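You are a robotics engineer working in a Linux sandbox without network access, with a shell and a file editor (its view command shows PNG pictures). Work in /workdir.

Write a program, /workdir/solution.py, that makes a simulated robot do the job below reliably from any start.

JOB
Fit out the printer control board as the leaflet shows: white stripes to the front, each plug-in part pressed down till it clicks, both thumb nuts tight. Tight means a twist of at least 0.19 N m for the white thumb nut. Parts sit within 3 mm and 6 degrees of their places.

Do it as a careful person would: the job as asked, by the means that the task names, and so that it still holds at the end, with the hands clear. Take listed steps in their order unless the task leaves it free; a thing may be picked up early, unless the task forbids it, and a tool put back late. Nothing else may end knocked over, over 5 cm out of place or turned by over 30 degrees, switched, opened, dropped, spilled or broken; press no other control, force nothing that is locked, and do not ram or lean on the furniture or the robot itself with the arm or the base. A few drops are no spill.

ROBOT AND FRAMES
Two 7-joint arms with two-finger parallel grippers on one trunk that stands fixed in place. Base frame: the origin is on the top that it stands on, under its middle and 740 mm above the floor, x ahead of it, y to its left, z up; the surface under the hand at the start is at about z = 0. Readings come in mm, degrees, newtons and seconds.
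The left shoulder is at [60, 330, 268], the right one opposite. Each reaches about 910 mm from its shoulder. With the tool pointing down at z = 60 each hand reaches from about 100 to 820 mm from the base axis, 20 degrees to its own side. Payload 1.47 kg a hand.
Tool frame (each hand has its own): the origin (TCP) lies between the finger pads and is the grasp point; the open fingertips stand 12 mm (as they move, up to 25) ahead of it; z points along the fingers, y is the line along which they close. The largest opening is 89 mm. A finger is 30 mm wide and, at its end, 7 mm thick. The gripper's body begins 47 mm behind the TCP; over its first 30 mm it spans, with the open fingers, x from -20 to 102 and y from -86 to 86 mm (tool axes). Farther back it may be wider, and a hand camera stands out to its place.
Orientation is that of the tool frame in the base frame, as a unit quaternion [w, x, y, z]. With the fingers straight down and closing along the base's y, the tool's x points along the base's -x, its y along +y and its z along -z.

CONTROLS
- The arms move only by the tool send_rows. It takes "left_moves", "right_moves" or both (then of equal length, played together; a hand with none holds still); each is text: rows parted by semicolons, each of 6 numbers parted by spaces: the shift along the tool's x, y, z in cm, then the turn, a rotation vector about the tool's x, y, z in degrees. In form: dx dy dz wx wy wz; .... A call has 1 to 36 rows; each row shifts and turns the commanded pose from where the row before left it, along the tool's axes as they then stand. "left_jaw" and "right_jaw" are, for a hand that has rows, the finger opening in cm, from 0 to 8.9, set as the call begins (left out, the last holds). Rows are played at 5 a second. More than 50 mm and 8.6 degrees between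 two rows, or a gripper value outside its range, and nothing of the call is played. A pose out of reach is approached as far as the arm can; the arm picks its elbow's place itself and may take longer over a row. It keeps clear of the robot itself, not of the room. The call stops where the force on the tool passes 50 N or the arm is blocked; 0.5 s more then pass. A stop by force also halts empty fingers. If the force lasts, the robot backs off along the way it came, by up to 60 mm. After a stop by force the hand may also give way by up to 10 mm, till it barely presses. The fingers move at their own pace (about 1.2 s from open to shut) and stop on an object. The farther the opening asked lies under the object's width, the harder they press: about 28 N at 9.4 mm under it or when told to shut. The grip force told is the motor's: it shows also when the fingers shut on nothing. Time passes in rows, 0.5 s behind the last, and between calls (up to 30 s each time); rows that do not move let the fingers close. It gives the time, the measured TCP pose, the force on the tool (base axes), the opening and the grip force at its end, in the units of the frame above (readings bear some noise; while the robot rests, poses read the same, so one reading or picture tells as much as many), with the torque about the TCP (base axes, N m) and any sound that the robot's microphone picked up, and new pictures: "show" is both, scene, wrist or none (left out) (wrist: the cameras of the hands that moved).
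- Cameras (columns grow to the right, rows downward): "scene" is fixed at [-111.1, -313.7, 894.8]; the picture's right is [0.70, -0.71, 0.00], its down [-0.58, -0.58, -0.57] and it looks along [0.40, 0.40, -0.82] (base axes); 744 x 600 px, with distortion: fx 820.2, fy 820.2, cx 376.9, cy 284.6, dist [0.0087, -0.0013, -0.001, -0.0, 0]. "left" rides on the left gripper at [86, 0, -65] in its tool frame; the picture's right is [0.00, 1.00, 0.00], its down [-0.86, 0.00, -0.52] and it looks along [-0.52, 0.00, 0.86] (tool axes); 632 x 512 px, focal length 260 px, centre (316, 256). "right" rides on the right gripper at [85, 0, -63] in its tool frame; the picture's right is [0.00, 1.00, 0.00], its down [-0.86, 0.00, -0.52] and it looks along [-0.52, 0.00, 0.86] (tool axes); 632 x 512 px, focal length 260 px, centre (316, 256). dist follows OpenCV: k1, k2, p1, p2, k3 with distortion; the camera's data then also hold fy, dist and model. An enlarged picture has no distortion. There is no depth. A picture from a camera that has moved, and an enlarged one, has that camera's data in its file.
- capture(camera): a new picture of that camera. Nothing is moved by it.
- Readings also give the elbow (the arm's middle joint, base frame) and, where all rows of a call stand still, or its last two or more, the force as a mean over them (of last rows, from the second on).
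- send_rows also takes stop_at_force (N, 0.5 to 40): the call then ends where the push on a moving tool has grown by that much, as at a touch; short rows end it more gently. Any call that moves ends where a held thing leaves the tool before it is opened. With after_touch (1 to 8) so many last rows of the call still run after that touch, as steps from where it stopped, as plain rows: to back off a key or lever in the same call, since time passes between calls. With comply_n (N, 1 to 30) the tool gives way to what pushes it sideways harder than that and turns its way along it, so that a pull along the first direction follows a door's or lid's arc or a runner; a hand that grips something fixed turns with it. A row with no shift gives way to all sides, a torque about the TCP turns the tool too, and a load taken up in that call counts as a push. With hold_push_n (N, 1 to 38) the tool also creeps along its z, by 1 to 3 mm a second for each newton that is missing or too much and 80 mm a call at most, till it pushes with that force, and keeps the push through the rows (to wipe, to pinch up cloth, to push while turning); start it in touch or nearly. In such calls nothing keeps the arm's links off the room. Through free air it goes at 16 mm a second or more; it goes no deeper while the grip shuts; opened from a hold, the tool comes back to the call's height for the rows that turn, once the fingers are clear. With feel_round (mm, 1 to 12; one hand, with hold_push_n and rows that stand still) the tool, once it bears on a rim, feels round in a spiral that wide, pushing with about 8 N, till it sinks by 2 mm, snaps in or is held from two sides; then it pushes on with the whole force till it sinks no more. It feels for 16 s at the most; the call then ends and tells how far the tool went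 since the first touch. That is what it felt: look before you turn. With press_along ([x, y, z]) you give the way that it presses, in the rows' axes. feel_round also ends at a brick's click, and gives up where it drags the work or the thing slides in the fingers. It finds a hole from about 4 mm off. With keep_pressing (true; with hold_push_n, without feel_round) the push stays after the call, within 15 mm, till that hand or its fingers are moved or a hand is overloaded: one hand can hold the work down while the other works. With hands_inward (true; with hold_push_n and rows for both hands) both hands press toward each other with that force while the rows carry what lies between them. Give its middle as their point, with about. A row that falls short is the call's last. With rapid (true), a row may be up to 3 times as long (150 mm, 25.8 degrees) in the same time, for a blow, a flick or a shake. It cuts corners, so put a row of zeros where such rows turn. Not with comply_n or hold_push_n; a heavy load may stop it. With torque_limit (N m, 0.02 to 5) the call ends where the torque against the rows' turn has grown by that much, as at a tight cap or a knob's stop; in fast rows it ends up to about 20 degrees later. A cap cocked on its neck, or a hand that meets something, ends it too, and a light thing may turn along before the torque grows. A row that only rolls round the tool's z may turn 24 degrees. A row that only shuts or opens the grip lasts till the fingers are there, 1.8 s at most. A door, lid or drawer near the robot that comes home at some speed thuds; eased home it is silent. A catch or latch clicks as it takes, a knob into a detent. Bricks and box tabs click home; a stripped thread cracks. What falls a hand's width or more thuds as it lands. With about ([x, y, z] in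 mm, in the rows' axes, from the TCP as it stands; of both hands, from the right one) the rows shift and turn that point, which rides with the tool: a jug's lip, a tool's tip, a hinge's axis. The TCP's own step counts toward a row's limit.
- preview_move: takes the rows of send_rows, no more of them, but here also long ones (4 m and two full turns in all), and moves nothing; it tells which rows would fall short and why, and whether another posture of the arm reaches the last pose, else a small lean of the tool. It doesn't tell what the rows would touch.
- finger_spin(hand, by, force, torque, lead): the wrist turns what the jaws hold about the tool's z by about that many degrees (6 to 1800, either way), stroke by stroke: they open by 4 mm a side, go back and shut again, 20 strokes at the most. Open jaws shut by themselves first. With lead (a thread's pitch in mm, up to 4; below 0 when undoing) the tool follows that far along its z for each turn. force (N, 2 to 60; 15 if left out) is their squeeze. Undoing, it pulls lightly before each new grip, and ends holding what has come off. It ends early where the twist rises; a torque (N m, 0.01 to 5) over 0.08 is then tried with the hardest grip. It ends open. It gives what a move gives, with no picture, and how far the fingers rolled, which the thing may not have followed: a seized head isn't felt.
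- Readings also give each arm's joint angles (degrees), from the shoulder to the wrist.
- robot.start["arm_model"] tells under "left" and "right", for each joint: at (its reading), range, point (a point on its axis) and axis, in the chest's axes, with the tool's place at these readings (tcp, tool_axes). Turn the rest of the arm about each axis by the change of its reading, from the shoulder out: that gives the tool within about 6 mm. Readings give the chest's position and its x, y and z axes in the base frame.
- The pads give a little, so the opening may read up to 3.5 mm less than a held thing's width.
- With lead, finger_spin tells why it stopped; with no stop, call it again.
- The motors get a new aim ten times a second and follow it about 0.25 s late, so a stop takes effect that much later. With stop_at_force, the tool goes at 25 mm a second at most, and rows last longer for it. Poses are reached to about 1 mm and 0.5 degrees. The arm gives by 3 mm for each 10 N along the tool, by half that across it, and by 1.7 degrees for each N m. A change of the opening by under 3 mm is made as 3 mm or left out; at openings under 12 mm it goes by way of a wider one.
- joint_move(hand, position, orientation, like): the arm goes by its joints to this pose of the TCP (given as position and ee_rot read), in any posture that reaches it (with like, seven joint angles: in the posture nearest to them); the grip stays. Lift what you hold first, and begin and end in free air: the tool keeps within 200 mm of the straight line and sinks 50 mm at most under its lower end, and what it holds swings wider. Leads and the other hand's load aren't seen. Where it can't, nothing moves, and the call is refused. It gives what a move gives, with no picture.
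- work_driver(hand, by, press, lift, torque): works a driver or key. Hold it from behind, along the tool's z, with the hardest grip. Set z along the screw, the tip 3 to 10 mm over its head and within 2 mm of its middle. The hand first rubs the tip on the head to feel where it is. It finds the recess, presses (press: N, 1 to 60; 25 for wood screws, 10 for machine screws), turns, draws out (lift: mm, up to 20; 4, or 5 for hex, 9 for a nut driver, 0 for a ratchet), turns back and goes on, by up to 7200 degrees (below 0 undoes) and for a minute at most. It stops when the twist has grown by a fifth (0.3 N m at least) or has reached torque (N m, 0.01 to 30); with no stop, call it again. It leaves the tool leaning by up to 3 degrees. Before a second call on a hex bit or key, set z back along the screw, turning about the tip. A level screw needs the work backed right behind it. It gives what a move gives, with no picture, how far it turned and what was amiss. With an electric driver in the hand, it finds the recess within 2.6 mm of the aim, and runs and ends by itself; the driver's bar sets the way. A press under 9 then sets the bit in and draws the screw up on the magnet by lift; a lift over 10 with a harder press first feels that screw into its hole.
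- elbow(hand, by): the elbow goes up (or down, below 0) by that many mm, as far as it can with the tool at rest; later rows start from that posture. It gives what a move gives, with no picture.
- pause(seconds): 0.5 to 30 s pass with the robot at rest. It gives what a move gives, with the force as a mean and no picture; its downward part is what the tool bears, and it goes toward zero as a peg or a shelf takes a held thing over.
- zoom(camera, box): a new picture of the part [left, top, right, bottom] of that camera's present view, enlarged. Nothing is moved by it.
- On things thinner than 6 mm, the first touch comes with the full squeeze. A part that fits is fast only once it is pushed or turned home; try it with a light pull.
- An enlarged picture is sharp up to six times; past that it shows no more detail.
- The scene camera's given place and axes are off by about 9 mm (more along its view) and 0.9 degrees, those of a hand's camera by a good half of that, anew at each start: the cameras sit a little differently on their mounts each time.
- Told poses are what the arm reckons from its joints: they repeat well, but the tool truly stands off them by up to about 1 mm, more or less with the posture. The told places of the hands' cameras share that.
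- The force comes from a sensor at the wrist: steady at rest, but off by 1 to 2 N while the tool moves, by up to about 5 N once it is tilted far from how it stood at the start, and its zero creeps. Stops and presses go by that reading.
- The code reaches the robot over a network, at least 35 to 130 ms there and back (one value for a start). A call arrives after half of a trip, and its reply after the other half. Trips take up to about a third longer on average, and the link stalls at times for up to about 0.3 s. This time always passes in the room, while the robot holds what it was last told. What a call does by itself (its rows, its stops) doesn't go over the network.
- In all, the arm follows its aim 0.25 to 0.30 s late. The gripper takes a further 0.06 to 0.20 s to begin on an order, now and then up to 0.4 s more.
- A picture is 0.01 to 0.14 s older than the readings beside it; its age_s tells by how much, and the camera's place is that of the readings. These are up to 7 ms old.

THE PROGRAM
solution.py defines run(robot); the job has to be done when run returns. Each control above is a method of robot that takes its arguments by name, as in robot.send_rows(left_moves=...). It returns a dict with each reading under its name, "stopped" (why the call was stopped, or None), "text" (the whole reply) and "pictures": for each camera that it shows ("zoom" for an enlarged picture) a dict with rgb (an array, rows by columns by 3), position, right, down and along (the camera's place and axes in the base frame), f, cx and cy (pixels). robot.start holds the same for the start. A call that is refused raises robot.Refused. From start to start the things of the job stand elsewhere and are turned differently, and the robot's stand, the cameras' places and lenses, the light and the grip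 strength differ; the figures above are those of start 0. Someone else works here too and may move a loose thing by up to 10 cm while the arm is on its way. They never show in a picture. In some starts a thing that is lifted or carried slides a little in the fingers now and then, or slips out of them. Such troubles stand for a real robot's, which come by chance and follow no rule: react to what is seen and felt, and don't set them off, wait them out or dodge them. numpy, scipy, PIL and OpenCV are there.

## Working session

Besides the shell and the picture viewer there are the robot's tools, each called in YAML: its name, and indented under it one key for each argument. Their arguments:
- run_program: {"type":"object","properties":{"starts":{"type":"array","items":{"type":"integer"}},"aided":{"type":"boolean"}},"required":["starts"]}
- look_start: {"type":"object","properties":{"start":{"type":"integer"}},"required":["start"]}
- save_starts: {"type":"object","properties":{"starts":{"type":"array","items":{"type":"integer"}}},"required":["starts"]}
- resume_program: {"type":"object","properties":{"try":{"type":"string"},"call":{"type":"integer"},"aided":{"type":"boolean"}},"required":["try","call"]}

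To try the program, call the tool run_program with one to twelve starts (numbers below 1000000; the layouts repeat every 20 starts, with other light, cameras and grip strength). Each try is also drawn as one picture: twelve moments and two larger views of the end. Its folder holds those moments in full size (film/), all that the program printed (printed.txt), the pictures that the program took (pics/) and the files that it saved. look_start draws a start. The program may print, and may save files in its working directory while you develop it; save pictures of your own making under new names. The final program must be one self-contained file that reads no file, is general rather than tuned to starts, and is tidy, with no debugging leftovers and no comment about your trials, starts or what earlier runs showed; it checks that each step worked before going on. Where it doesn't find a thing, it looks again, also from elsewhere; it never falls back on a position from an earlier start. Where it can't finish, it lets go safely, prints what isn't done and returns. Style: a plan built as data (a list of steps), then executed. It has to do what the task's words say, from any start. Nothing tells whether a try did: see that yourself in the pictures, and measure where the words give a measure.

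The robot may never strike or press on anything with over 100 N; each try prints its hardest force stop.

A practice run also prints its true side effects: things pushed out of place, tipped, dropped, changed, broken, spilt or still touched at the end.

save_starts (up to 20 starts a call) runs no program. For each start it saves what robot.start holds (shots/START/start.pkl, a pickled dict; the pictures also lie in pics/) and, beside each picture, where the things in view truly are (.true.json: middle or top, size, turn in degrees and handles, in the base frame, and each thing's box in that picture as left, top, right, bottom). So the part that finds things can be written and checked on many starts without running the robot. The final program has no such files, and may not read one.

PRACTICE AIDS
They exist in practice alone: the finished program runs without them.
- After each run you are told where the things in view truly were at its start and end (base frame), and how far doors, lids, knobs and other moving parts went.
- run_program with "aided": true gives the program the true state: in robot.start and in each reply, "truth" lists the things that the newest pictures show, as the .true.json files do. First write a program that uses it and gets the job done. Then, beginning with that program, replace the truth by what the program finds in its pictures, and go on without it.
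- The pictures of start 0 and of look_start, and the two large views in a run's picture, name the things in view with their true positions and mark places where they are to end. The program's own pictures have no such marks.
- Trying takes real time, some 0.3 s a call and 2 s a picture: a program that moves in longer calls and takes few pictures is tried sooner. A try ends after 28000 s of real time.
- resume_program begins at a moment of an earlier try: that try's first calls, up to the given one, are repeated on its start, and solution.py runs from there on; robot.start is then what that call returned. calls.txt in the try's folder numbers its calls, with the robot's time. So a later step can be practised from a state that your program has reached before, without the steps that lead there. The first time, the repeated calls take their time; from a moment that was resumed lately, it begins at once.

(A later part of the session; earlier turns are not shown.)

```bash
cd /workdir; cat dev/src/80_fitting.py dev/src/90_plan.py dev/src/40_room.py
```

```text
# ---------------------------------------------------------------- fitting

TIGHT = 0.19  # N m


class Fitter:
    """Fits one part at a time, and starts over from how things stand whenever something goes wrong."""

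    def __init__(self, robot):
        self.rig = Rig(robot)
        self.room, self.lookout = self.rig.room, Lookout(self.rig)
        self.hands = Hands(self.rig, self.lookout)

    def holder(self):
        return next((arm for arm in self.rig.arms if arm.load), None)

    def plan_seating(self, arm, seat):
        """An approach to a seat on the board, and the seat as the load is to be turned; None if the grip will not do."""
        kind, board, hold = arm.load.kind, self.lookout.board, inverse(arm.load.pose)
        seats = [seat @ turn(Z, angle) for angle in range(0, 360, kind.period)]
        if angle_between(hold[:3, 2], -Z) > (3 if kind is NUT else 20):
            return None
        seats = [seat for seat in seats if finger_room(self.room, board.pose @ seat @ hold, arm.opening, 2.5, []) > -0.5]
        strokes = [[board.pose @ seat @ shift(0, 0, height) @ hold for height in (kind.depth + 55, 0)] for seat in seats]
        ranked = seats and self.rig.approaches(arm, strokes, other_body=self.rig.other(arm).column)
        return (ranked[0], seats[ranked[0].choice]) if ranked else None

    def sight_board(self, arm, helper=None):
        """The board's pose as the arm reckons it, provided that its load has stayed put."""
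        before = arm.load
        board = self.lookout.find_load(arm, helper, on_board=True)[1]
        if np.greater(apart(before.pose, arm.load.pose), (2, 4)).any():
            raise Trouble(f"the {before.kind.name} has slid in the fingers")
        return board

    def fetch(self, kind, count, seat):
        """Brings a part of this kind to just over its seat. Returns the arm, and the seat as that arm reckons it."""
        for _ in range(8):
            arm = self.holder()
            usable = arm and arm.load.kind is kind and arm.load.quality > 0
            plan = usable and self.plan_seating(arm, seat)
            if plan:
                approach, seat = plan
                self.rig.get_to(approach)
                self.rig.glide(arm, shift(0, 0, kind.depth + 16) @ approach.poses[1], pace=12)
                self.rig.glide(arm, shift(0, 0, kind.depth + 6) @ approach.poses[1], pace=4, stop_at_force=5)
                return arm, self.sight_board(arm) @ seat
            if not arm:
                self.hands.pick_up(kind, count)
            elif usable and free_head_grips(arm):
                self.hands.pass_on(arm)
            else:
                self.hands.put_down(arm)
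        raise Trouble(f"no good hold of a {kind.name} was to be had")

    def enter(self, arm, seat):
        """Lowers the load till it has entered its seat, and feels for the opening where it lands beside it."""
        rig, kind = self.rig, arm.load.kind

        def at(height):
            return seat @ shift(0, 0, height) @ inverse(arm.load.pose)

        def off():
            return difference(seat, arm.pose @ arm.load.pose)

        for attempt in range(4):
            rig.glide(arm, at(kind.depth + 2.5), pace=3)
            log(" above", off())
            free = arm.force[2]
            rig.glide(arm, at(kind.depth - 3), pace=1.2)
            log(" in?", off(), arm.force)
            if arm.force[2] - free < 2.5:
                return
            if attempt:
                rig.play(arm, [arm.aim] * 2, hold_push_n=9, feel_round=2.5)
                log(" felt", off(), arm.force)
                if off()[2] < kind.depth - 2:
                    return
            rig.glide(arm, shift(0, 0, 8) @ arm.pose)
            self.sight_board(arm, self.lookout.watch(arm) if attempt else None)
        arm.load.quality = 0
        raise Trouble(f"the {kind.name} does not go in")

    def press(self, arm, limit, free):
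        """Pushes down, giving way sideways, till it clicks or the force (N) reaches the limit; then eases off."""
        rig, clicks, start = self.rig, self.rig.clicks, arm.pose
        for _ in range(16):
            push = arm.force - free
            if push[2] > limit or rig.clicks > clicks or np.linalg.norm((arm.pose - start)[:2, 3]) > 2.5:
                break
            rig.play(arm, [shift(*push[:2] * 0.15, -2) @ arm.aim])
        log(" pressed", arm.force)
        rig.glide(arm, shift((arm.force - free) * (0.15, 0.15, 0.3)) @ arm.aim)

    def press_top(self, arm, thing):
        """Presses on a part with the shut fingers."""
        rig, opening = self.rig, arm.opening
        top = carry(thing.pose, thing.kind.shape.middle * (1, 1, 0) + Z * thing.kind.shape.high[2])
        tool = frame(arm.aim[:3, :3], top) @ shift(0, 0, -tip_reach(0))
        rig.glide(arm, shift(0, 0, 25) @ tool, opening=0)
        rig.set_jaws(arm, 0)
        free = arm.force
        rig.glide(arm, tool, pace=3, stop_at_force=4)
        self.press(arm, 34, free)
        rig.glide(arm, shift(0, 0, HOVER) @ tool, pace=12)
        rig.set_jaws(arm, opening)

    def leave(self, arm, seat):
        """Lets go of the load at its seat, and returns it."""
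        thing = Thing(arm.load.kind, seat)
        log(" left at", difference(seat, arm.pose @ arm.load.pose), arm.force)
        self.hands.let_go(arm, thing, 4 if finger_room(self.room, arm.pose, arm.opening, 4, []) > 0.5 else 2)
        return thing

    def confirm(self, arm, thing):
        looks = itertools.chain([arm], itertools.islice(self.lookout.circle(thing.middle), 3))
        if not any(self.lookout.shows_in_place(arm, thing) for arm in looks):
            raise Trouble(f"the {thing.kind.name} does not show in its place")
        thing.fixed = True

    def plug(self, kind, count, place):
        arm, seat = self.fetch(kind, count, shift(*place, SOCKET_TOP - kind.depth))
        free, clicks = arm.force, self.rig.clicks
        self.enter(arm, seat)
        if self.rig.clicks == clicks:
            self.press(arm, 30, free)
        thing = self.leave(arm, seat)
        if self.rig.clicks == clicks and self.lookout.shows_in_place(arm, thing, 4):
            self.press_top(arm, thing)
        if self.rig.clicks == clicks:
            raise Trouble(f"the {kind.name} did not click")
        self.confirm(arm, thing)

    def lay(self, kind, count, place):
        arm, seat = self.fetch(kind, count, shift(*place, STUD_TOP - kind.depth))
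        free = arm.force
        self.enter(arm, seat)
        self.rig.glide(arm, shift(0, 0, 5 - kind.depth) @ arm.aim, pace=2, stop_at_force=6)
        self.press(arm, 4, free)
        self.confirm(arm, self.leave(arm, seat))

    def holds_twist(self, arm):
        """Rolls the shut fingers on by small steps. True once the wrist feels more than a tight nut needs."""
        rig, reading = self.rig, arm.name + "_ft_torque"
        free = rig.glide(arm, arm.aim @ turn(Z, -30 * np.sign(arm.joints[6])))[reading][2]
        rig.set_jaws(arm, 0)
        for _ in range(12):
            torque = rig.play(arm, [arm.aim @ turn(Z, 0.7)])[reading][2] - free
            log("  twist", torque, arm.opening, arm.force)
            if torque > 1.25 * TIGHT:
                return True
        return False

    def tighten(self, kind, count, place):
        rig, stud = self.rig, carry(self.lookout.board.pose, (*place, BRIDGE_TOP))
        nut = min((thing for thing in self.room.things if thing.kind is kind), key=lambda thing: np.linalg.norm(thing.middle - stud))
        centre, opening = np.r_[nut.pose[:2, 3], stud[2] + 7.5 + tip_reach(27)], 38
        strokes = [[shift(centre + Z * height) @ turn(Z, yaw) @ DOWN for height in (HOVER, 0)] for yaw in range(0, 360, 30)]
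        approach = rig.best_approach(rig.arms, strokes, opening=opening)
        if not approach:
            raise Trouble(f"the {kind.name} is out of reach")
        arm = approach.arm
        rig.get_to(approach, opening)
        rig.glide(arm, approach.poses[1], pace=6, stop_at_force=7)
        if apart(arm.pose, approach.poses[1])[0] > 2:
            raise Trouble(f"the fingers met something on their way to the {kind.name}")
        for _ in range(5):
            stopped = rig.call("finger_spin", hand=arm.name, by=900, lead=1, torque=1.4 * TIGHT)["stopped"]
            arm.aim = arm.pose
            log("  spin", arm.pose[:3, 3] - centre, arm.joints)
            rig.glide(arm, shift(centre) @ turn(Z, heading(-arm.pose[:3, 0])) @ DOWN, opening=opening)
            if stopped:
                break
        tight = self.holds_twist(arm)
        rig.set_jaws(arm, opening)
        rig.glide(arm, shift(0, 0, HOVER) @ arm.aim, pace=12)
        if not tight:
            raise Trouble(f"the {kind.name} does not get tight")
        nut.pose[2, 3] = stud[2]
        self.confirm(arm, nut)

    def recover(self):
        """After a mishap: notes what the hands have lost, and draws them clear."""
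        self.hands.misses += 1
        for _ in range(3):
            try:
                self.rig.call("pause", seconds=1)
                for arm in sorted(self.rig.arms, key=lambda arm: bool(arm.load)):
                    self.rig.back_off(arm)
                return
            except Trouble:
                continue

    def persist(self, action, *arguments, attempts=20):
        self.hands.misses = 0
        for arm in self.rig.arms:
            arm.shunned.clear()
        for left in reversed(range(attempts)):
            try:
                return action(*arguments)
            except (Trouble, self.rig.robot.Refused):
                self.recover()
                if not left:
                    raise

    def withdraw(self):
        """Puts down what is held, and parks both arms."""
        while arm := self.holder():
            self.hands.put_down(arm)
        for arm in self.rig.arms:
            self.rig.step_aside(arm)


# ---------------------------------------------------------------- the plan

Step = namedtuple("Step", "action kind label place")
PLAN = [
    *(Step(Fitter.plug, GREEN_DRIVER, name, DRIVER_SOCKETS[name]) for name in ("X", "Y", "Z")),
    *(Step(Fitter.plug, PURPLE_DRIVER, name, DRIVER_SOCKETS[name]) for name in ("E0", "E1")),
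    Step(Fitter.plug, RED_FUSE, "10 A", FUSE_SOCKETS["10 A"]),
    Step(Fitter.plug, BLUE_FUSE, "15 A", FUSE_SOCKETS["15 A"]),
    Step(Fitter.plug, WIDE_BLOCK, "POWER", TERMINAL_SOCKETS["POWER"]),
    Step(Fitter.plug, NARROW_BLOCK, "BED", TERMINAL_SOCKETS["BED"]),
    Step(Fitter.plug, RADIO, "front right", RADIO_SOCKET),
    Step(Fitter.lay, BRIDGE, "both studs", np.mean(list(STUDS.values()), axis=0)),
    *(Step(action, NUT, name, place) for name, place in STUDS.items() for action in (Fitter.lay, Fitter.tighten)),
]


def run(robot):
    fitter, to_do = Fitter(robot), list(PLAN)
    try:
        fitter.persist(fitter.lookout.calibrate, attempts=4)
        fitter.persist(fitter.lookout.survey, attempts=3)
        while to_do:
            step = to_do[0]
            mark(fitter, len(PLAN) - len(to_do))  # dev
            count = sum(later[:2] == step[:2] for later in to_do)
            fitter.persist(step.action, fitter, step.kind, count, step.place)
            to_do.pop(0)
        mark(fitter, len(PLAN))  # dev
    except (Trouble, robot.Refused) as trouble:
        print(f"Stopped: {trouble}.")
    try:
        fitter.persist(fitter.withdraw, attempts=3)
    except (Trouble, robot.Refused) as trouble:
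        print(f"The arms are not parked: {trouble}.")
    undone = "; ".join(f"{step.action.__name__} {step.kind.name} ({step.label})" for step in to_do)
    print(f"Not done: {undone}." if to_do else "The board is fitted out.")


# ---------------------------------------------------------------- what is on the table

LIKELY, SURE = 0.45, 0.65


@dataclass(eq=False)
class Thing:
    kind: Kind
    pose: np.ndarray
    quality: float = 1.0
    weight: float = 0.0
    fixed: bool = False
    shots: tuple = ()

    @property
    def middle(self):
        return carry(self.pose, self.kind.shape.middle)

    def distance(self, points):
        return self.kind.shape.distance(carry(inverse(self.pose), points))

    def overlaps(self, other):
        cores = [solid.corners.mean(0) for solid in self.kind.shape.solids] + [self.kind.shape.middle]
        return np.mean(other.distance(carry(self.pose, cores)) < -0.5) > 0.2 or np.linalg.norm(self.middle - other.middle) < 8

    def merit(self):
        return self.weight * (0.3 + self.quality)

    def is_doubtful(self):
        return self.quality < SURE or len(self.shots) < 2


def as_balls(points):
    return np.c_[points, np.zeros(len(points))]


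def placed_balls(poses, balls):
    centres = np.einsum("nij,mj->nmi", poses[:, :3, :3], balls[:, :3]) + poses[:, None, :3, 3]
    return np.concatenate([centres, np.broadcast_to(balls[:, 3:], (len(poses), len(balls), 1))], axis=2)


def gap_between(balls, others):
    """For each set of balls (x, y, z, radius), its least distance from the others."""
    gaps = [np.linalg.norm(ball[..., None, :3] - others[..., :3], axis=-1) - ball[..., 3:] - others[..., 3]
            for ball in np.moveaxis(balls, -2, 0)]
    return functools.reduce(np.minimum, gaps).min(-1)


def grown(mask, by):
    return cv2.dilate(mask.astype(np.uint8), cv2.getStructuringElement(cv2.MORPH_ELLIPSE, (2 * by + 1,) * 2)) > 0


def silhouette(view, solids, pose):
    mask = np.zeros(view.rgb.shape[:2], np.uint8)
    for solid in solids:
        in_camera = carry(inverse(view.pose) @ pose, solid.corners)
        if in_camera[:, 2].min() > 10:
            cv2.fillConvexPoly(mask, cv2.convexHull(view.pixels(in_camera).round().astype(np.int32)), 1)
    return mask > 0


def ball_silhouettes(view, balls):
    mask = np.zeros(view.rgb.shape[:2], np.uint8)
    around = unit(np.array([p for p in itertools.product((-1, 0, 1), repeat=3) if any(p)]))
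    for ball in balls:
        in_camera = carry(inverse(view.pose), np.maximum(ball[:3] + around * ball[3] * 1.08, (-np.inf, -np.inf, 0)))
        in_camera = in_camera[in_camera[:, 2] > 10]
        if len(in_camera) > 2:
            cv2.fillConvexPoly(mask, cv2.convexHull(view.pixels(in_camera).round().astype(np.int32)), 1)
    return mask > 0


def smooth_regions(view, hidden):
    """The wide regions of a picture that hold no edge, widest first."""
    logs = np.log(view.blurred(1.2) + 10)
    slope = np.hypot(*(cv2.Sobel(logs, cv2.CV_32F, *order) / 8 for order in ((1, 0), (0, 1)))).max(2)
    regions, count = ndimage.label(~grown(slope > 0.022, 1) & ~hidden)
    areas = np.bincount(regions.ravel(), minlength=count + 1)[1:]
    return [regions == index + 1 for index in np.argsort(-areas) if areas[index] > 300]


class Room:
    """The things that are known, and a grid of cells for all else.

    A cell is blocked if the table was never seen through it and it rests on blocked cells.
    Where the table was last seen straight ahead, a wall may stand. The barred balls are where the robot lets no finger go.
    """

    CELL, CORNER, COUNTS = 6.0, np.array((-30, -660, 3)), (125, 220, 48)

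    def __init__(self, barred):
        self.barred, self.things, self.last_seen = barred, [], {}
        self.unseen = np.ones(self.COUNTS, bool)
        self.blocked = self.skin = None

    def note(self, thing):
        """Lists a thing, unless a likelier one takes up its place."""
        others = [other for other in self.things if other is not thing]
        rivals = [other for other in others if thing.overlaps(other) or other.overlaps(thing)]
        wins = all(not other.fixed and other.merit() < thing.merit() for other in rivals)
        self.things = [other for other in others if other not in rivals] + [thing] if wins else others

    def neighbours(self, thing):
        """The loose parts of the kit that crowd a thing, nearest first."""
        corners = carry(thing.pose, thing.kind.shape.corners)
        gaps = {other: other.distance(corners).min() for other in self.things
                if other is not thing and other.kind.head and not other.fixed and other.quality > LIKELY}
        return [other for other in sorted(gaps, key=gaps.get) if gaps[other] < 25]

    def centres(self, cells):
        return np.argwhere(cells) * self.CELL + self.CORNER

    def open_up(self, is_free):
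        for index, layer in enumerate(self.unseen):
            layer[layer] = ~is_free(self.centres(layer[None]) + X * index * self.CELL)
        self.skin = None

    def far_edge(self):
        return self.CORNER[0] + self.CELL * np.flatnonzero((~self.unseen[..., 0]).sum(1) > 2).max()

    def carve(self, view, pixel_mask, is_meant=lambda points: True):
        """Frees the cells that lie on the lines of sight through these pixels."""
        def is_free(points):
            pixels = view.project(points).round().astype(int)
            free = view.shows(pixels)
            free[free] = pixel_mask[pixels[free, 1], pixels[free, 0]]
            free[free] = is_meant(points[free])
            return free
        self.open_up(is_free)

    def cells_of(self, points):
        return tuple(np.clip(((points - self.CORNER) / self.CELL).round().astype(int), 0, np.subtract(self.COUNTS, 1)).T)

    def silhouettes(self, view, without=()):
        masks = [silhouette(view, thing.kind.shape.solids, thing.pose) for thing in self.things if thing not in without]
        return np.any(masks + [np.zeros(view.rgb.shape[:2], bool)], axis=0)

    def bare_table(self, view, hidden):
        """The pixels that show the table: smooth regions of its shade over free ground and, from afar, the widest."""
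        mask, covered = np.zeros(hidden.shape, bool), self.silhouettes(view)
        for region in smooth_regions(view, hidden):
            ground = view.on_level(np.argwhere(region)[::25, ::-1], 0)
            on_grid = (np.abs((ground - self.CORNER)[:, :2] / self.CELL / self.COUNTS[:2] - 0.5) < 0.5).all(1)
            widest = not mask.any() and view.pose[2, 3] > 350 and region.mean() > 0.1 and on_grid.mean() > 0.6
            shade = np.mean(np.median(view.rgb[region], axis=0) * view.gains / PAINTS["table"])
            alike = 0.5 < shade < 1.65 if region.mean() > 0.08 else 0.64 < shade < 1.12
            over_free = (on_grid & ~self.unseen[self.cells_of(ground)]).mean() > 0.6
            if covered[region].mean() < 0.6 and (widest or alike and over_free):
                mask |= region
        return mask

    def distance_to_unknown(self, points):
        if self.skin is None:
            self.blocked = self.unseen.copy()
            for layer in range(1, self.COUNTS[2]):
                self.blocked[..., layer] &= grown(self.blocked[..., layer - 1], 1)
            self.skin = cKDTree(self.centres(self.blocked & ~ndimage.binary_erosion(self.blocked)))
        distance = np.minimum(self.skin.query(points, distance_upper_bound=110)[0], 110)
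        inside = self.blocked[self.cells_of(points)] & (points[:, 2] < self.COUNTS[2] * self.CELL)
        return np.where(inside, -distance, distance - self.CELL / 3)

    def distance_to_things(self, points, without=()):
        distance = np.full(len(points), 110.0)
        for thing in self.things:
            near = np.linalg.norm(points - thing.middle, axis=1) < thing.kind.shape.radius + 80
            if thing not in without and near.any():
                distance[near] = np.minimum(distance[near], thing.distance(points[near]))
        return distance

    def clearance(self, balls, without=(), floor=0.0):
        """How far each ball (x, y, z, radius) is from everything on the table, and from the level of the floor."""
        points = balls[..., :3].reshape(-1, 3)
        distance = np.minimum.reduce([points[:, 2] - floor, self.far_edge() - points[:, 0],
                                      self.distance_to_unknown(points), self.distance_to_things(points, without)])
        return distance.reshape(balls.shape[:-1]) - balls[..., 3]

    def finger_clearance(self, balls, without):
        return min(self.clearance(balls, without, floor=-100).min(), gap_between(balls.reshape(-1, 1, 4), self.barred).min())
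```

```bash
cd /workdir; cat dev/src/60_lookout.py; cat dev/x_debug.py; cat dev/build.py
```

```text
# ---------------------------------------------------------------- looking round

STATIONS = ((480, 100), (150, 120), (240, 340), (490, 350), (660, 130))
Overview = namedtuple("Overview", "arm view hidden table light")


def cube_round(point, half_side):
    return np.array(list(itertools.product((-1, 1), repeat=3))) * half_side + point


def mount_from_fingers(arm, view):
    """The camera's mount, from where the open fingers show in its picture."""
    sight = Sight(view, fingers_shape(arm.opening), lambda values: inverse(arm.mount @ twist(values)))
    fit = fit_edges([sight], (8, 8, 8, 0.1, 0.1, 0.3), (15, 12, 8, 5, 3, 2, 1, 0.7))
    return arm.mount @ twist(fit.values * (fit.support() > 0.4))


class Lookout:
    """Keeps the room's list of things true to what the hands' cameras see."""

    def __init__(self, rig):
        self.rig, self.room = rig, rig.room
        self.board = None
        self.room.open_up(lambda points: gap_between(as_balls(points)[:, None], rig.stand[rig.stand[:, 2] < 330]) < 44)

    def others(self, arm, view, point, without=()):
        """The known shapes that may hide a point or show behind it, each with its placing in the view."""
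        near = [(thing.kind.shape, thing.pose) for thing in self.room.things
                if thing not in without and thing.distance(point[None])[0] < 50]
        near += [(fingers_shape(hand.opening), hand.pose) for hand in self.rig.arms
                 if hand is arm or np.linalg.norm(hand.pose[:3, 3] - point) < 100]
        return [(shape, inverse(view.pose) @ pose) for shape, pose in near]

    def is_over_board(self, point):
        return self.board.distance(np.array([[*point[:2], 5]]))[0] < -4

    def overview(self, arm):
        """A whole picture and what its pixels show. It also sets the camera's colour balance."""
        view = self.rig.look(arm)
        other = self.rig.other(arm)
        links = np.r_[arm.column, other.column, arm.balls(arm.joints[None])[0][0]] - (0, 0, 0, MARGIN)
        links = np.r_[MAST, links, other.body()[len(other.column):]]
        behind = [thing for thing in self.room.things
                  if thing.fixed or gap_between(as_balls(np.linspace(view.pose[:3, 3], thing.middle, 20)), links) < 0]
        hidden = ball_silhouettes(view, links) & ~self.room.silhouettes(view, behind)
        hidden |= grown(silhouette(view, fingers_shape(arm.opening).solids, arm.pose), 5)
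        hidden[int(view.project(carry(arm.pose, (22, 0, -32)))[1]):] = True
        table = self.room.bare_table(view, hidden)
        if table.mean() > 0.05:
            arm.gains = PAINTS["table"] / np.median(view.rgb[table], axis=0)
            view = View(view.picture, arm.pose, arm.mount, arm.gains)
        return Overview(arm, view, hidden, table, table_light(view, table))

    def study(self, overview, kinds, point, known=None):
        """The thing of one of these kinds at a point, from an enlarged picture and those of a known thing; or None."""
        column, row = np.clip(overview.view.project(point), 0, overview.view.size - 1).astype(int)
        half_side = max(kind.shape.radius for kind in kinds) * 0.7 + 10
        view = self.rig.zoom(overview.arm, cube_round(point, half_side), overview.light[row, column])
        if view is None:
            return None
        shots = [Shot(view, self.others(overview.arm, view, point, without=[known]))]
        levels = (0, PCB_TOP, SOCKET_TOP) if self.board and self.is_over_board(point) else (0,)
        thing = recognise(shots + list(known.shots[:2] if known else ()), kinds, point, levels, known)
        if known and known.shots and not (thing and thing.quality > SURE):
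            thing = max([thing, recognise(shots, kinds, point, levels, known)], key=lambda found: found.quality if found else 0)
        return thing if thing and thing.quality > LIKELY else None

    def review(self, overview, is_wanted):
        """Forgets the things that are gone from their places, and studies anew those that are wanted or unsure."""
        view, seen = overview.view, []
        for thing in [thing for thing in self.room.things if not thing.fixed]:
            outline = silhouette(view, thing.kind.shape.solids, thing.pose)
            if thing not in self.room.things or outline.sum() < 20 or not view.shows(view.project(thing.middle), 10) or overview.hidden[outline].mean() > 0.3:
                continue
            if overview.table[outline].mean() > 0.5:
                self.room.things.remove(thing)
                self.room.last_seen[thing.kind] = thing.middle
            elif is_wanted(thing):
                again = self.study(overview, lookalikes(thing.kind), thing.middle, thing)
                if again:
                    vars(thing).update(vars(again))
                    self.room.note(thing)
                    seen.append(thing)
                elif len(thing.shots) < 2:
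                    thing.quality *= 0.8
        return seen

    def discover(self, overview, within, sought):
        """Studies the spots of colour that no known thing explains; on the board, only those like the kind sought."""
        view, tried = overview.view, []
        masks, board = paint_masks(view, overview.light), silhouette(view, BOARD.shape.solids, self.board.pose)
        for name in masks:
            alike = [solid for solid in BOARD.shape.solids if solid.paint == PAINT[{"red": "pcb"}.get(name, name)]]
            masks[name] &= ~grown(silhouette(view, alike, self.board.pose) if sought and sought.colours.startswith(name) else board, 3)
        while True:
            new = ~grown(self.room.silhouettes(view, [self.board]) | overview.hidden, 3)
            spots = spots_in(view, {name: mask & new for name, mask in masks.items()}, overview.table | board)
            spot = next((spot for spot in spots if kinds_like(spot) and within(spot.point)
                         and all(np.linalg.norm(spot.point - point) > 12 for point in tried)), None)
            if spot is None:
                return
            tried.append(spot.point)
            thing = self.study(overview, kinds_like(spot), spot.point)
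            if thing:
                self.room.note(thing)

    def clear_up(self, overview):
        """Frees the space in front of the table and of known things that show their colours, and close round these."""
        room, (_, view, hidden, table, light) = self.room, overview
        unconfirmed = [thing for thing in room.things if len(thing.shots) == 1 and not thing.fixed]
        for name, mask in paint_masks(view, light).items():
            table = table | mask & room.silhouettes(view, unconfirmed + [thing for thing in room.things if name not in thing.kind.colours])
        room.carve(view, table & ~hidden)
        room.carve(view, grown(room.silhouettes(view, unconfirmed), 7) & ~hidden,
                   lambda points: room.distance_to_things(points, unconfirmed) < 20)

    def scan(self, arm, centre, radius, is_wanted=Thing.is_doubtful, sought=None):
        """Takes in what the camera sees within a radius of the centre. Returns the known things that it saw anew."""
        def within(point):
            return np.linalg.norm((point - centre)[:2]) < radius

        overview = self.overview(arm)
        seen = self.review(overview, lambda thing: within(thing.middle) and is_wanted(thing))
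        self.discover(overview, within, sought)
        self.clear_up(overview)
        return [thing for thing in seen if thing in self.room.things]

    def tour(self, offset=(0, 0)):
        """Takes each camera over its half of the table, and yields its arm at each station."""
        for arm in self.rig.arms:
            self.rig.step_aside(self.rig.other(arm))
            for x, y in np.add(STATIONS, offset):
                station = np.array([min(x, self.room.far_edge() - 80), y * arm.side, 470])
                if self.rig.go_to_any(arm, viewpoints(arm, station, 0)):
                    yield arm

    def find_board(self):
        for arm in itertools.chain(self.rig.arms, self.tour(), self.tour((-40, -60))):
            _, view, hidden, table, light = overview = self.overview(arm)
            self.room.carve(view, table)
            for spot in spots_in(view, {"red": grown(paint_masks(view, light)["red"] & ~hidden, 3)}, table):
                board = 130 < spot.length < 210 and self.study(overview, [BOARD], spot.point)
                if board:
                    return Thing(BOARD, shift(*board.pose[:2, 3], 0) @ turn(Z, heading(board.pose[:3, 0])), fixed=True)
        raise Trouble("the board is nowhere to be seen")

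    def calibrate(self):
        """Finds the board, and how the cameras truly sit, from pictures of the board and of the fingers."""
        rig, arms = self.rig, self.rig.arms
        for arm in arms:
            rig.glide(arm, shift(0, 0, max(400 - arm.pose[2, 3], 0)) @ arm.pose, pace=45, opening=WIDEST)
            arm.mount = mount_from_fingers(arm, rig.look(arm))
        self.board = board = self.find_board()
        self.room.things = [board]
        sights, sigmas = [], [3, 3, 3, 0.6, 0.6, 0.6] * 2 + [10, 10, 1, 0.1, 0.1, 3] + [0.15, 0.15, 0.3, 2, 2, 2] * 2

        def add_sights(arm, first):
            own = 6 * arms.index(arm)
            view = rig.zoom(arm, carry(board.pose, BOARD.shape.corners[:8]))
            overview = self.overview(arm)
            self.room.carve(overview.view, overview.table)
            sights.append(Sight(overview.view, fingers_shape(arm.opening), lambda values: inverse(
                arm.mount @ twist(values[own:][:6])) @ about(Z * 5, twist(values[18 + own:][:6]))))
            sights.append(Sight(view, BOARD.shape, lambda values: inverse(
                shift(values[first:][:3]) @ view.pose @ twist(values[own:][:6])) @ board.pose @ twist(values[12:18])))
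            sigmas.extend([0.3] * 3)

        for arm in arms:
            rig.step_aside(rig.other(arm))
            for bearing in (-85, 0, 85):
                if rig.go_to_any(arm, viewpoints(arm, board.middle, 450, 20, (bearing - 20, bearing, bearing + 20))):
                    add_sights(arm, len(sigmas))
        fit = max((fit_edges(sights, sigmas, np.geomspace(reach, 0.7, 22)) for reach in (18, 11)), key=Fit.support)
        log("calib", fit.values[:30].reshape(-1, 6), fit.values[30:], fit.support())
        if fit.support() < 0.65:
            raise Trouble("the cameras could not be calibrated on the board")
        for index, arm in enumerate(arms):
            arm.mount = arm.mount @ twist(fit.values[6 * index:][:6])
        board.pose = board.pose @ twist(fit.values[12:18])

    def survey(self):
        for arm in self.tour():
            self.scan(arm, np.clip(carry(arm.pose, arm.mount[:3, 3]) - X * 30, -270, (400, 270, 0)), 230)

    def circle(self, point):
        """Takes a camera round a point, and yields its arm at each place from which it looks at the point."""
        rig = self.rig
        for slant, bearing in ((12, 0), (28, 180), (28, 90), (28, 270), (35, 0)):
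            strokes = [[pose] for distance in (340, 420)
                       for pose in viewpoints(rig.arms[0], point, distance, slant, bearing + np.array((-30, 0, 30)))]
            approach = rig.best_approach([arm for arm in rig.arms if not arm.load], strokes, np.repeat((0, 1.5), 3), WIDEST)
            if approach:
                rig.get_to(approach, WIDEST)
                yield approach.arm

    def loose(self, kind):
        """The loose things of a kind: first any that lies on the board, then the surest."""
        things = [thing for thing in self.room.things if thing.kind is kind and not thing.fixed and thing.quality > LIKELY]
        return sorted(things, key=lambda thing: -thing.quality - self.is_over_board(thing.middle))

    def find(self, kind, count):
        """The loose things of a kind. While fewer than count are known, it searches, first where one was last seen."""
        places = [self.room.last_seen[kind]] if kind in self.room.last_seen else []
        similar = [thing for thing in self.room.things if thing.kind in lookalikes(kind) and not thing.fixed]
        places += [thing.middle for thing in similar if thing.is_doubtful()] + [self.board.middle]
        looks = itertools.chain(*map(self.circle, places), self.tour((-40, -60)), self.tour((50, 110)))
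        while len(self.loose(kind)) < count and (arm := next(looks, None)):
            self.scan(arm, arm.gaze(), 260, lambda thing: thing.kind in lookalikes(kind), kind)
        if not self.loose(kind):
            raise Trouble(f"no {kind.name} is to be found")
        return self.loose(kind)

    def shows_in_place(self, arm, thing, tolerance=2.5):
        """Whether the thing shows where it should be, and no better when turned round."""
        view = self.rig.zoom(arm, cube_round(thing.middle, thing.kind.shape.radius * 0.7 + 10))
        if view is None:
            return False
        shots = [Shot(view, self.others(arm, view, thing.middle, [thing]))]

        def turned(angle):
            return refine(shots, Thing(thing.kind, thing.pose @ turn(Z, angle)), (0.7, 0.7, 0.7, 2, 2, 2), (2, 1.2, 0.7, 0.5))

        found = max(map(turned, range(0, NUT.period, 5) if thing.kind is NUT else (0,)), key=lambda tried: tried.quality)
        twins = [turned(angle) for angle in thing.kind.twins]
        log(" in place", dump("sights", [(view, thing.kind.shape, inverse(view.pose) @ found.pose, shots[0].others)]),
            difference(thing.pose, found.pose), [(round(t.quality, 2), round(t.weight)) for t in (found, *twins)])
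        return (found.quality > 0.3 and np.linalg.norm(found.middle - thing.middle) < tolerance
                and all(twin.merit() < 1.3 * found.merit() for twin in twins))

    def watch(self, arm):
        """Brings the other hand's camera to where it sees the arm's load from another side. Returns that arm, or None."""
        helper, point = self.rig.other(arm), carry(arm.pose, arm.load.middle)
        bearings = heading(arm.pose[:3, 0]) + np.arange(-100, 101, 20)
        poses = [pose for distance in (250, 310, 380) for pose in viewpoints(helper, point, distance, 60, bearings)]
        lines = np.linspace(point, [carry(pose, helper.mount[:3, 3]) for pose in poses], 20, axis=1)[:, 3:]
        hidden = self.room.distance_to_unknown(lines.reshape(-1, 3)).reshape(len(poses), -1).min(1) < 5
        self.rig.set_jaws(helper, WIDEST)
        return helper if self.rig.go_to_any(helper, poses, np.repeat((0, 1, 2), len(bearings)) + 9 * hidden) else None

    def find_load(self, arm, helper=None, on_board=False):
        """Finds how the load lies between the flat pads, where it can slide and turn in their plane but hardly skew.

        Returns its pose as the helper reckons it, and the board's pose as the arm reckons it.
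        """
        load, board = arm.load, self.board
        kind, centre, shots = load.kind, carry(arm.pose, load.middle), []
        axes = shift(load.middle) @ aligning(Z, (load.middle - arm.mount[:3, 3]) * (1, 0, 1))
        spots = [(x, 0, 0) for x, _ in STUDS.values()] if kind is BRIDGE else [kind.shape.middle]
        for hand, spot in itertools.product([arm, helper] if helper else [arm], spots):
            point = carry(arm.pose @ load.pose, spot)
            view = self.rig.zoom(hand, cube_round(point - 8 * on_board * Z, min(kind.shape.radius * 0.7, 25) + 7 + 8 * on_board))
            if view:
                shots.append((hand, view, self.others(hand, view, point), self.others(hand, view, point, [board])))

        # The values: slide across and along the line of sight, turn, two skews, the cameras' errors, the board's twist.
        def slid(values, skewed=1):
            move = twist([values[0], 0, values[1], values[3] * skewed, values[2], values[4] * skewed])
            return arm.pose @ axes @ move @ inverse(axes)

        def board_pose(values):
            return about(centre, twist(values[9:])) @ board.pose

        def placing(hand, view, pose_for):
            return lambda values: (inverse(view.pose) @ shift(arm.pose[:3, 1] * values[5] if hand is arm else values[6:9])
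                                   @ pose_for(values))

        def fitted(guess, depth_sigma):
            sights = [Sight(view, kind.shape, placing(hand, view, lambda values: slid(values) @ guess), others)
                      for hand, view, others, _ in shots]
            if on_board:
                sights += [Sight(view, BOARD.shape, placing(hand, view, board_pose), others + [(kind.shape, sight.placing(np.zeros(15)))])
                           for (hand, view, _, others), sight in zip(shots, sights)]
            skew = 0.1 if on_board else 1.2
            fit = fit_edges(sights, (3, depth_sigma, 5, skew, skew, 0.4, *[0.7] * 6, 0.2, 0.2, 0.2), (3, 2, 1.2, 0.7, 0.5, 0.4))
            found = Thing(kind, inverse(arm.pose) @ slid(fit.values, 0) @ guess, fit.support(slice(len(shots))))
            found.weight = sum(colour_match(sight.view, sight.others, Thing(kind, sight.view.pose @ sight.placing(fit.values)))[0]
                               for sight in sights[:len(shots)]) + 1
            found.sights = [(s.view, s.shape, s.placing(fit.values), s.others) for s in sights]  # dev
            return found, fit.values

        tries = [fitted(load.pose @ turn(Z, angle), 3 if helper else 0.25) for angle in (0, *kind.twins * (not on_board))]
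        if len(tries) > 1: log("  twins", [(round(t.quality, 2), round(t.weight)) for t, _ in tries])
        found, values = max(tries, key=lambda tried: tried[0].merit())
        if found.quality < 0.65 or abs(values[0]) > 1 or abs(values[2]) > 3:
            log("  slid?", dump("sights", found.sights), values[:3], round(found.quality, 2), bool(helper))
            if on_board and not helper and self.watch(arm):
                return self.find_load(arm, self.rig.other(arm), on_board)
            others = [fitted(inverse(arm.pose) @ slid([*start, 0, 0]) @ found.pose, 3)
                      for start in itertools.product((0, -4, 4), (0, -4, 4), (0, -16, 16))]
            better = [tried for tried in others if tried[0].quality > found.quality + (0 if helper else 0.15)]
            found, values = max(better + [(found, values)], key=lambda tried: tried[0].merit() * tried[0].quality)
        log("  load", dump("sights", found.sights), difference(load.pose, found.pose), values[3:6],
            values[6:9] if helper else "", values[9:12] if on_board else "", round(found.quality, 2))
        if found.quality < 0.4:
            load.quality = 0
            raise Trouble(f"the {kind.name} lies askew in the fingers")
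        arm.load = found
        return shift(values[6:9]) @ arm.pose @ found.pose, board_pose(values)
import pickle as _pk, time as _tm, os as _os, traceback as _tb
np.set_printoptions(precision=2,suppress=True,linewidth=200)
_LOG=open('log.txt','w',buffering=1); _N=[0,0.0,0]; _os.makedirs('dump',exist_ok=True)
np.set_printoptions(legacy="1.25")
def log(*a): print(f'[{_N[0]} {_N[1]:.0f}s]',*a,file=_LOG)
def _plain(o):
    if isinstance(o,View): return ('View',cv2.imencode('.jpg',o.rgb,[cv2.IMWRITE_JPEG_QUALITY,97,cv2.IMWRITE_JPEG_SAMPLING_FACTOR,cv2.IMWRITE_JPEG_SAMPLING_FACTOR_444])[1],o.focal,o.centre,o.tool,o.pose,o.gains)
    if isinstance(o,Kind): return ('Kind',o.name)
    if isinstance(o,Thing): return ('Thing',o.kind.name,o.pose,o.quality,o.fixed)
    if isinstance(o,Shape):
        for k in (*KINDS,BOARD):
            if k.shape is o: return ('ShapeOf',k.name)
        return ('Shape',[tuple(s) for s in o.solids],2)
    if isinstance(o,(list,tuple)): return [_plain(x) for x in o]
    if isinstance(o,dict): return {k:_plain(v) for k,v in o.items()}
    return o
def dump(tag,*o):
    _N[2]+=1; n=f'{_N[2]:03d}_{tag}'; _pk.dump(_plain(o),open(f'dump/{n}.pkl','wb')); return n[:3]
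def _r(x): return float(round(x,2))
def _th(t): return 'None' if t is None else f'{t.kind.name} {t.middle.round(1)} up{t.pose[2,:3]} q{t.quality:.2f}'
_recognise=recognise
def recognise(shots,kinds,point,*a):
    t=_recognise(shots,kinds,point,*a); log('  rec',dump('rec',shots[0][0],t,shots[0][1],kinds,point,a[:1],shots[1:],a[1:]),len(shots),point[:2].round(),'->',_th(t)); return t
_init=Trouble.__init__
def _tinit(self,*a): _init(self,*a); log('TROUBLE',*a)
Trouble.__init__=_tinit
def _unplain(o):
    KN={k.name:k for k in (*KINDS,BOARD)}
    if isinstance(o,tuple) and o[0]=='Thing': return Thing(KN[o[1]],o[2],o[3],fixed=o[4])
    if isinstance(o,list): return [_unplain(x) for x in o]
    return o
def _save(rig,name):
    _pk.dump((np.packbits(rig.room.unseen),_plain(rig.room.things),[a.mount for a in rig.arms],[a.gains for a in rig.arms],[_plain(a.load) for a in rig.arms],[a.aim for a in rig.arms],[a.joints for a in rig.arms]),open(name,'wb'))
def mark(fitter,i):
    _save(fitter.rig,f'state{i}.pkl'); log('=====',i,PLAN[i].kind.name if i<len(PLAN) else 'END','cpu',round(_tm.process_time()),'real',round(_tm.time()-_T0))
_T0=_tm.time()
def _restore(robot,name):
    now=robot.start; d=name.split('/')[0]; robot.start=_pk.load(open(f'/workdir/runs/{d}/start.pkl','rb')); _pk.dump(robot.start,open('start.pkl','wb')); fitter=Fitter(robot); rig=fitter.rig
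    u,things,m,g,l,aims,*_=_pk.load(open('/workdir/runs/'+name,'rb'))
    rig.room.unseen=(np.unpackbits(u).reshape(-1,220,48)>0)[-125:].copy(); rig.room.things[:]=_unplain(things); fitter.lookout.board=rig.room.things[0]
    for i,a in enumerate(rig.arms): a.read(now); a.mount=m[i]; a.gains=g[i]; a.load=_unplain(l[i]); a.aim=aims[i]
    return fitter
class _Counted:
    def __init__(s,robot,n=0): s.r=robot; _N[0]=n; s.last=s.start=robot.start; s.Refused=robot.Refused
    def __getattr__(s,k):
        def f(**a):
            _N[0]+=1
            try: r=getattr(s.r,k)(**a)
            except s.Refused as e:
                _N[0]-=1; h=a.get('hand'); o={'left':'right','right':'left'}.get(h); R=lambda v:np.round(v).astype(int)
                log('REFUSED',k,str(e)[:60],*((h,R(s.last[h+'_joint angles']),R(a['like']),R(s.last[h+'_position']),R(a['position']),'other',R(s.last[o+'_joint angles'])) if k=='joint_move' else ())); raise
            if 'left_position' in r: s.last=r
            _N[1]=r.get('clock',_N[1])
            if k not in ('zoom','capture'):
                extra=[l for l in r['text'].split('\n') if l and not l.startswith(('left_','right_','chest','clock','left joints allow','right joints allow'))]
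                if extra or r['stopped']: log('    reply',k,r['stopped'],'|',' / '.join(extra)[:400])
            return r
        return f
_run=run
def run(robot):
    _pk.dump(robot.start,open('start.pkl','wb'))
    try: _run(_Counted(robot))
    except Exception: log('CRASH',_tb.format_exc()[-900:]); print('CRASH')
def _resume(robot,TRY,STEP,CALL,only=None):
    try:
        robot=_Counted(robot,CALL); fitter=_restore(robot,f'{TRY}/state{STEP}.pkl')
        for i in only or range(STEP,len(PLAN)):
            step=PLAN[i]; mark(fitter,i); fitter.persist(step.action,fitter,step.kind,sum(l[:2]==step[:2] for l in PLAN[i:]),step.place,attempts=12)
        mark(fitter,i+1); fitter.withdraw(); print('ok')
    except Exception: log('CRASH',_tb.format_exc()[-700:]); print('stopped')
"""python3 dev/build.py [extra.py]  -> solution.py (src + optional dev tail)"""
import glob,sys
s=''.join(open(f).read() for f in sorted(glob.glob('/workdir/dev/src/*.py')))
for f in sys.argv[1:]: s+='\n\n'+open(f).read()
open('/workdir/solution.py','w').write(s); compile(s,'solution.py','exec'); print(len(s.splitlines()),'lines')
```

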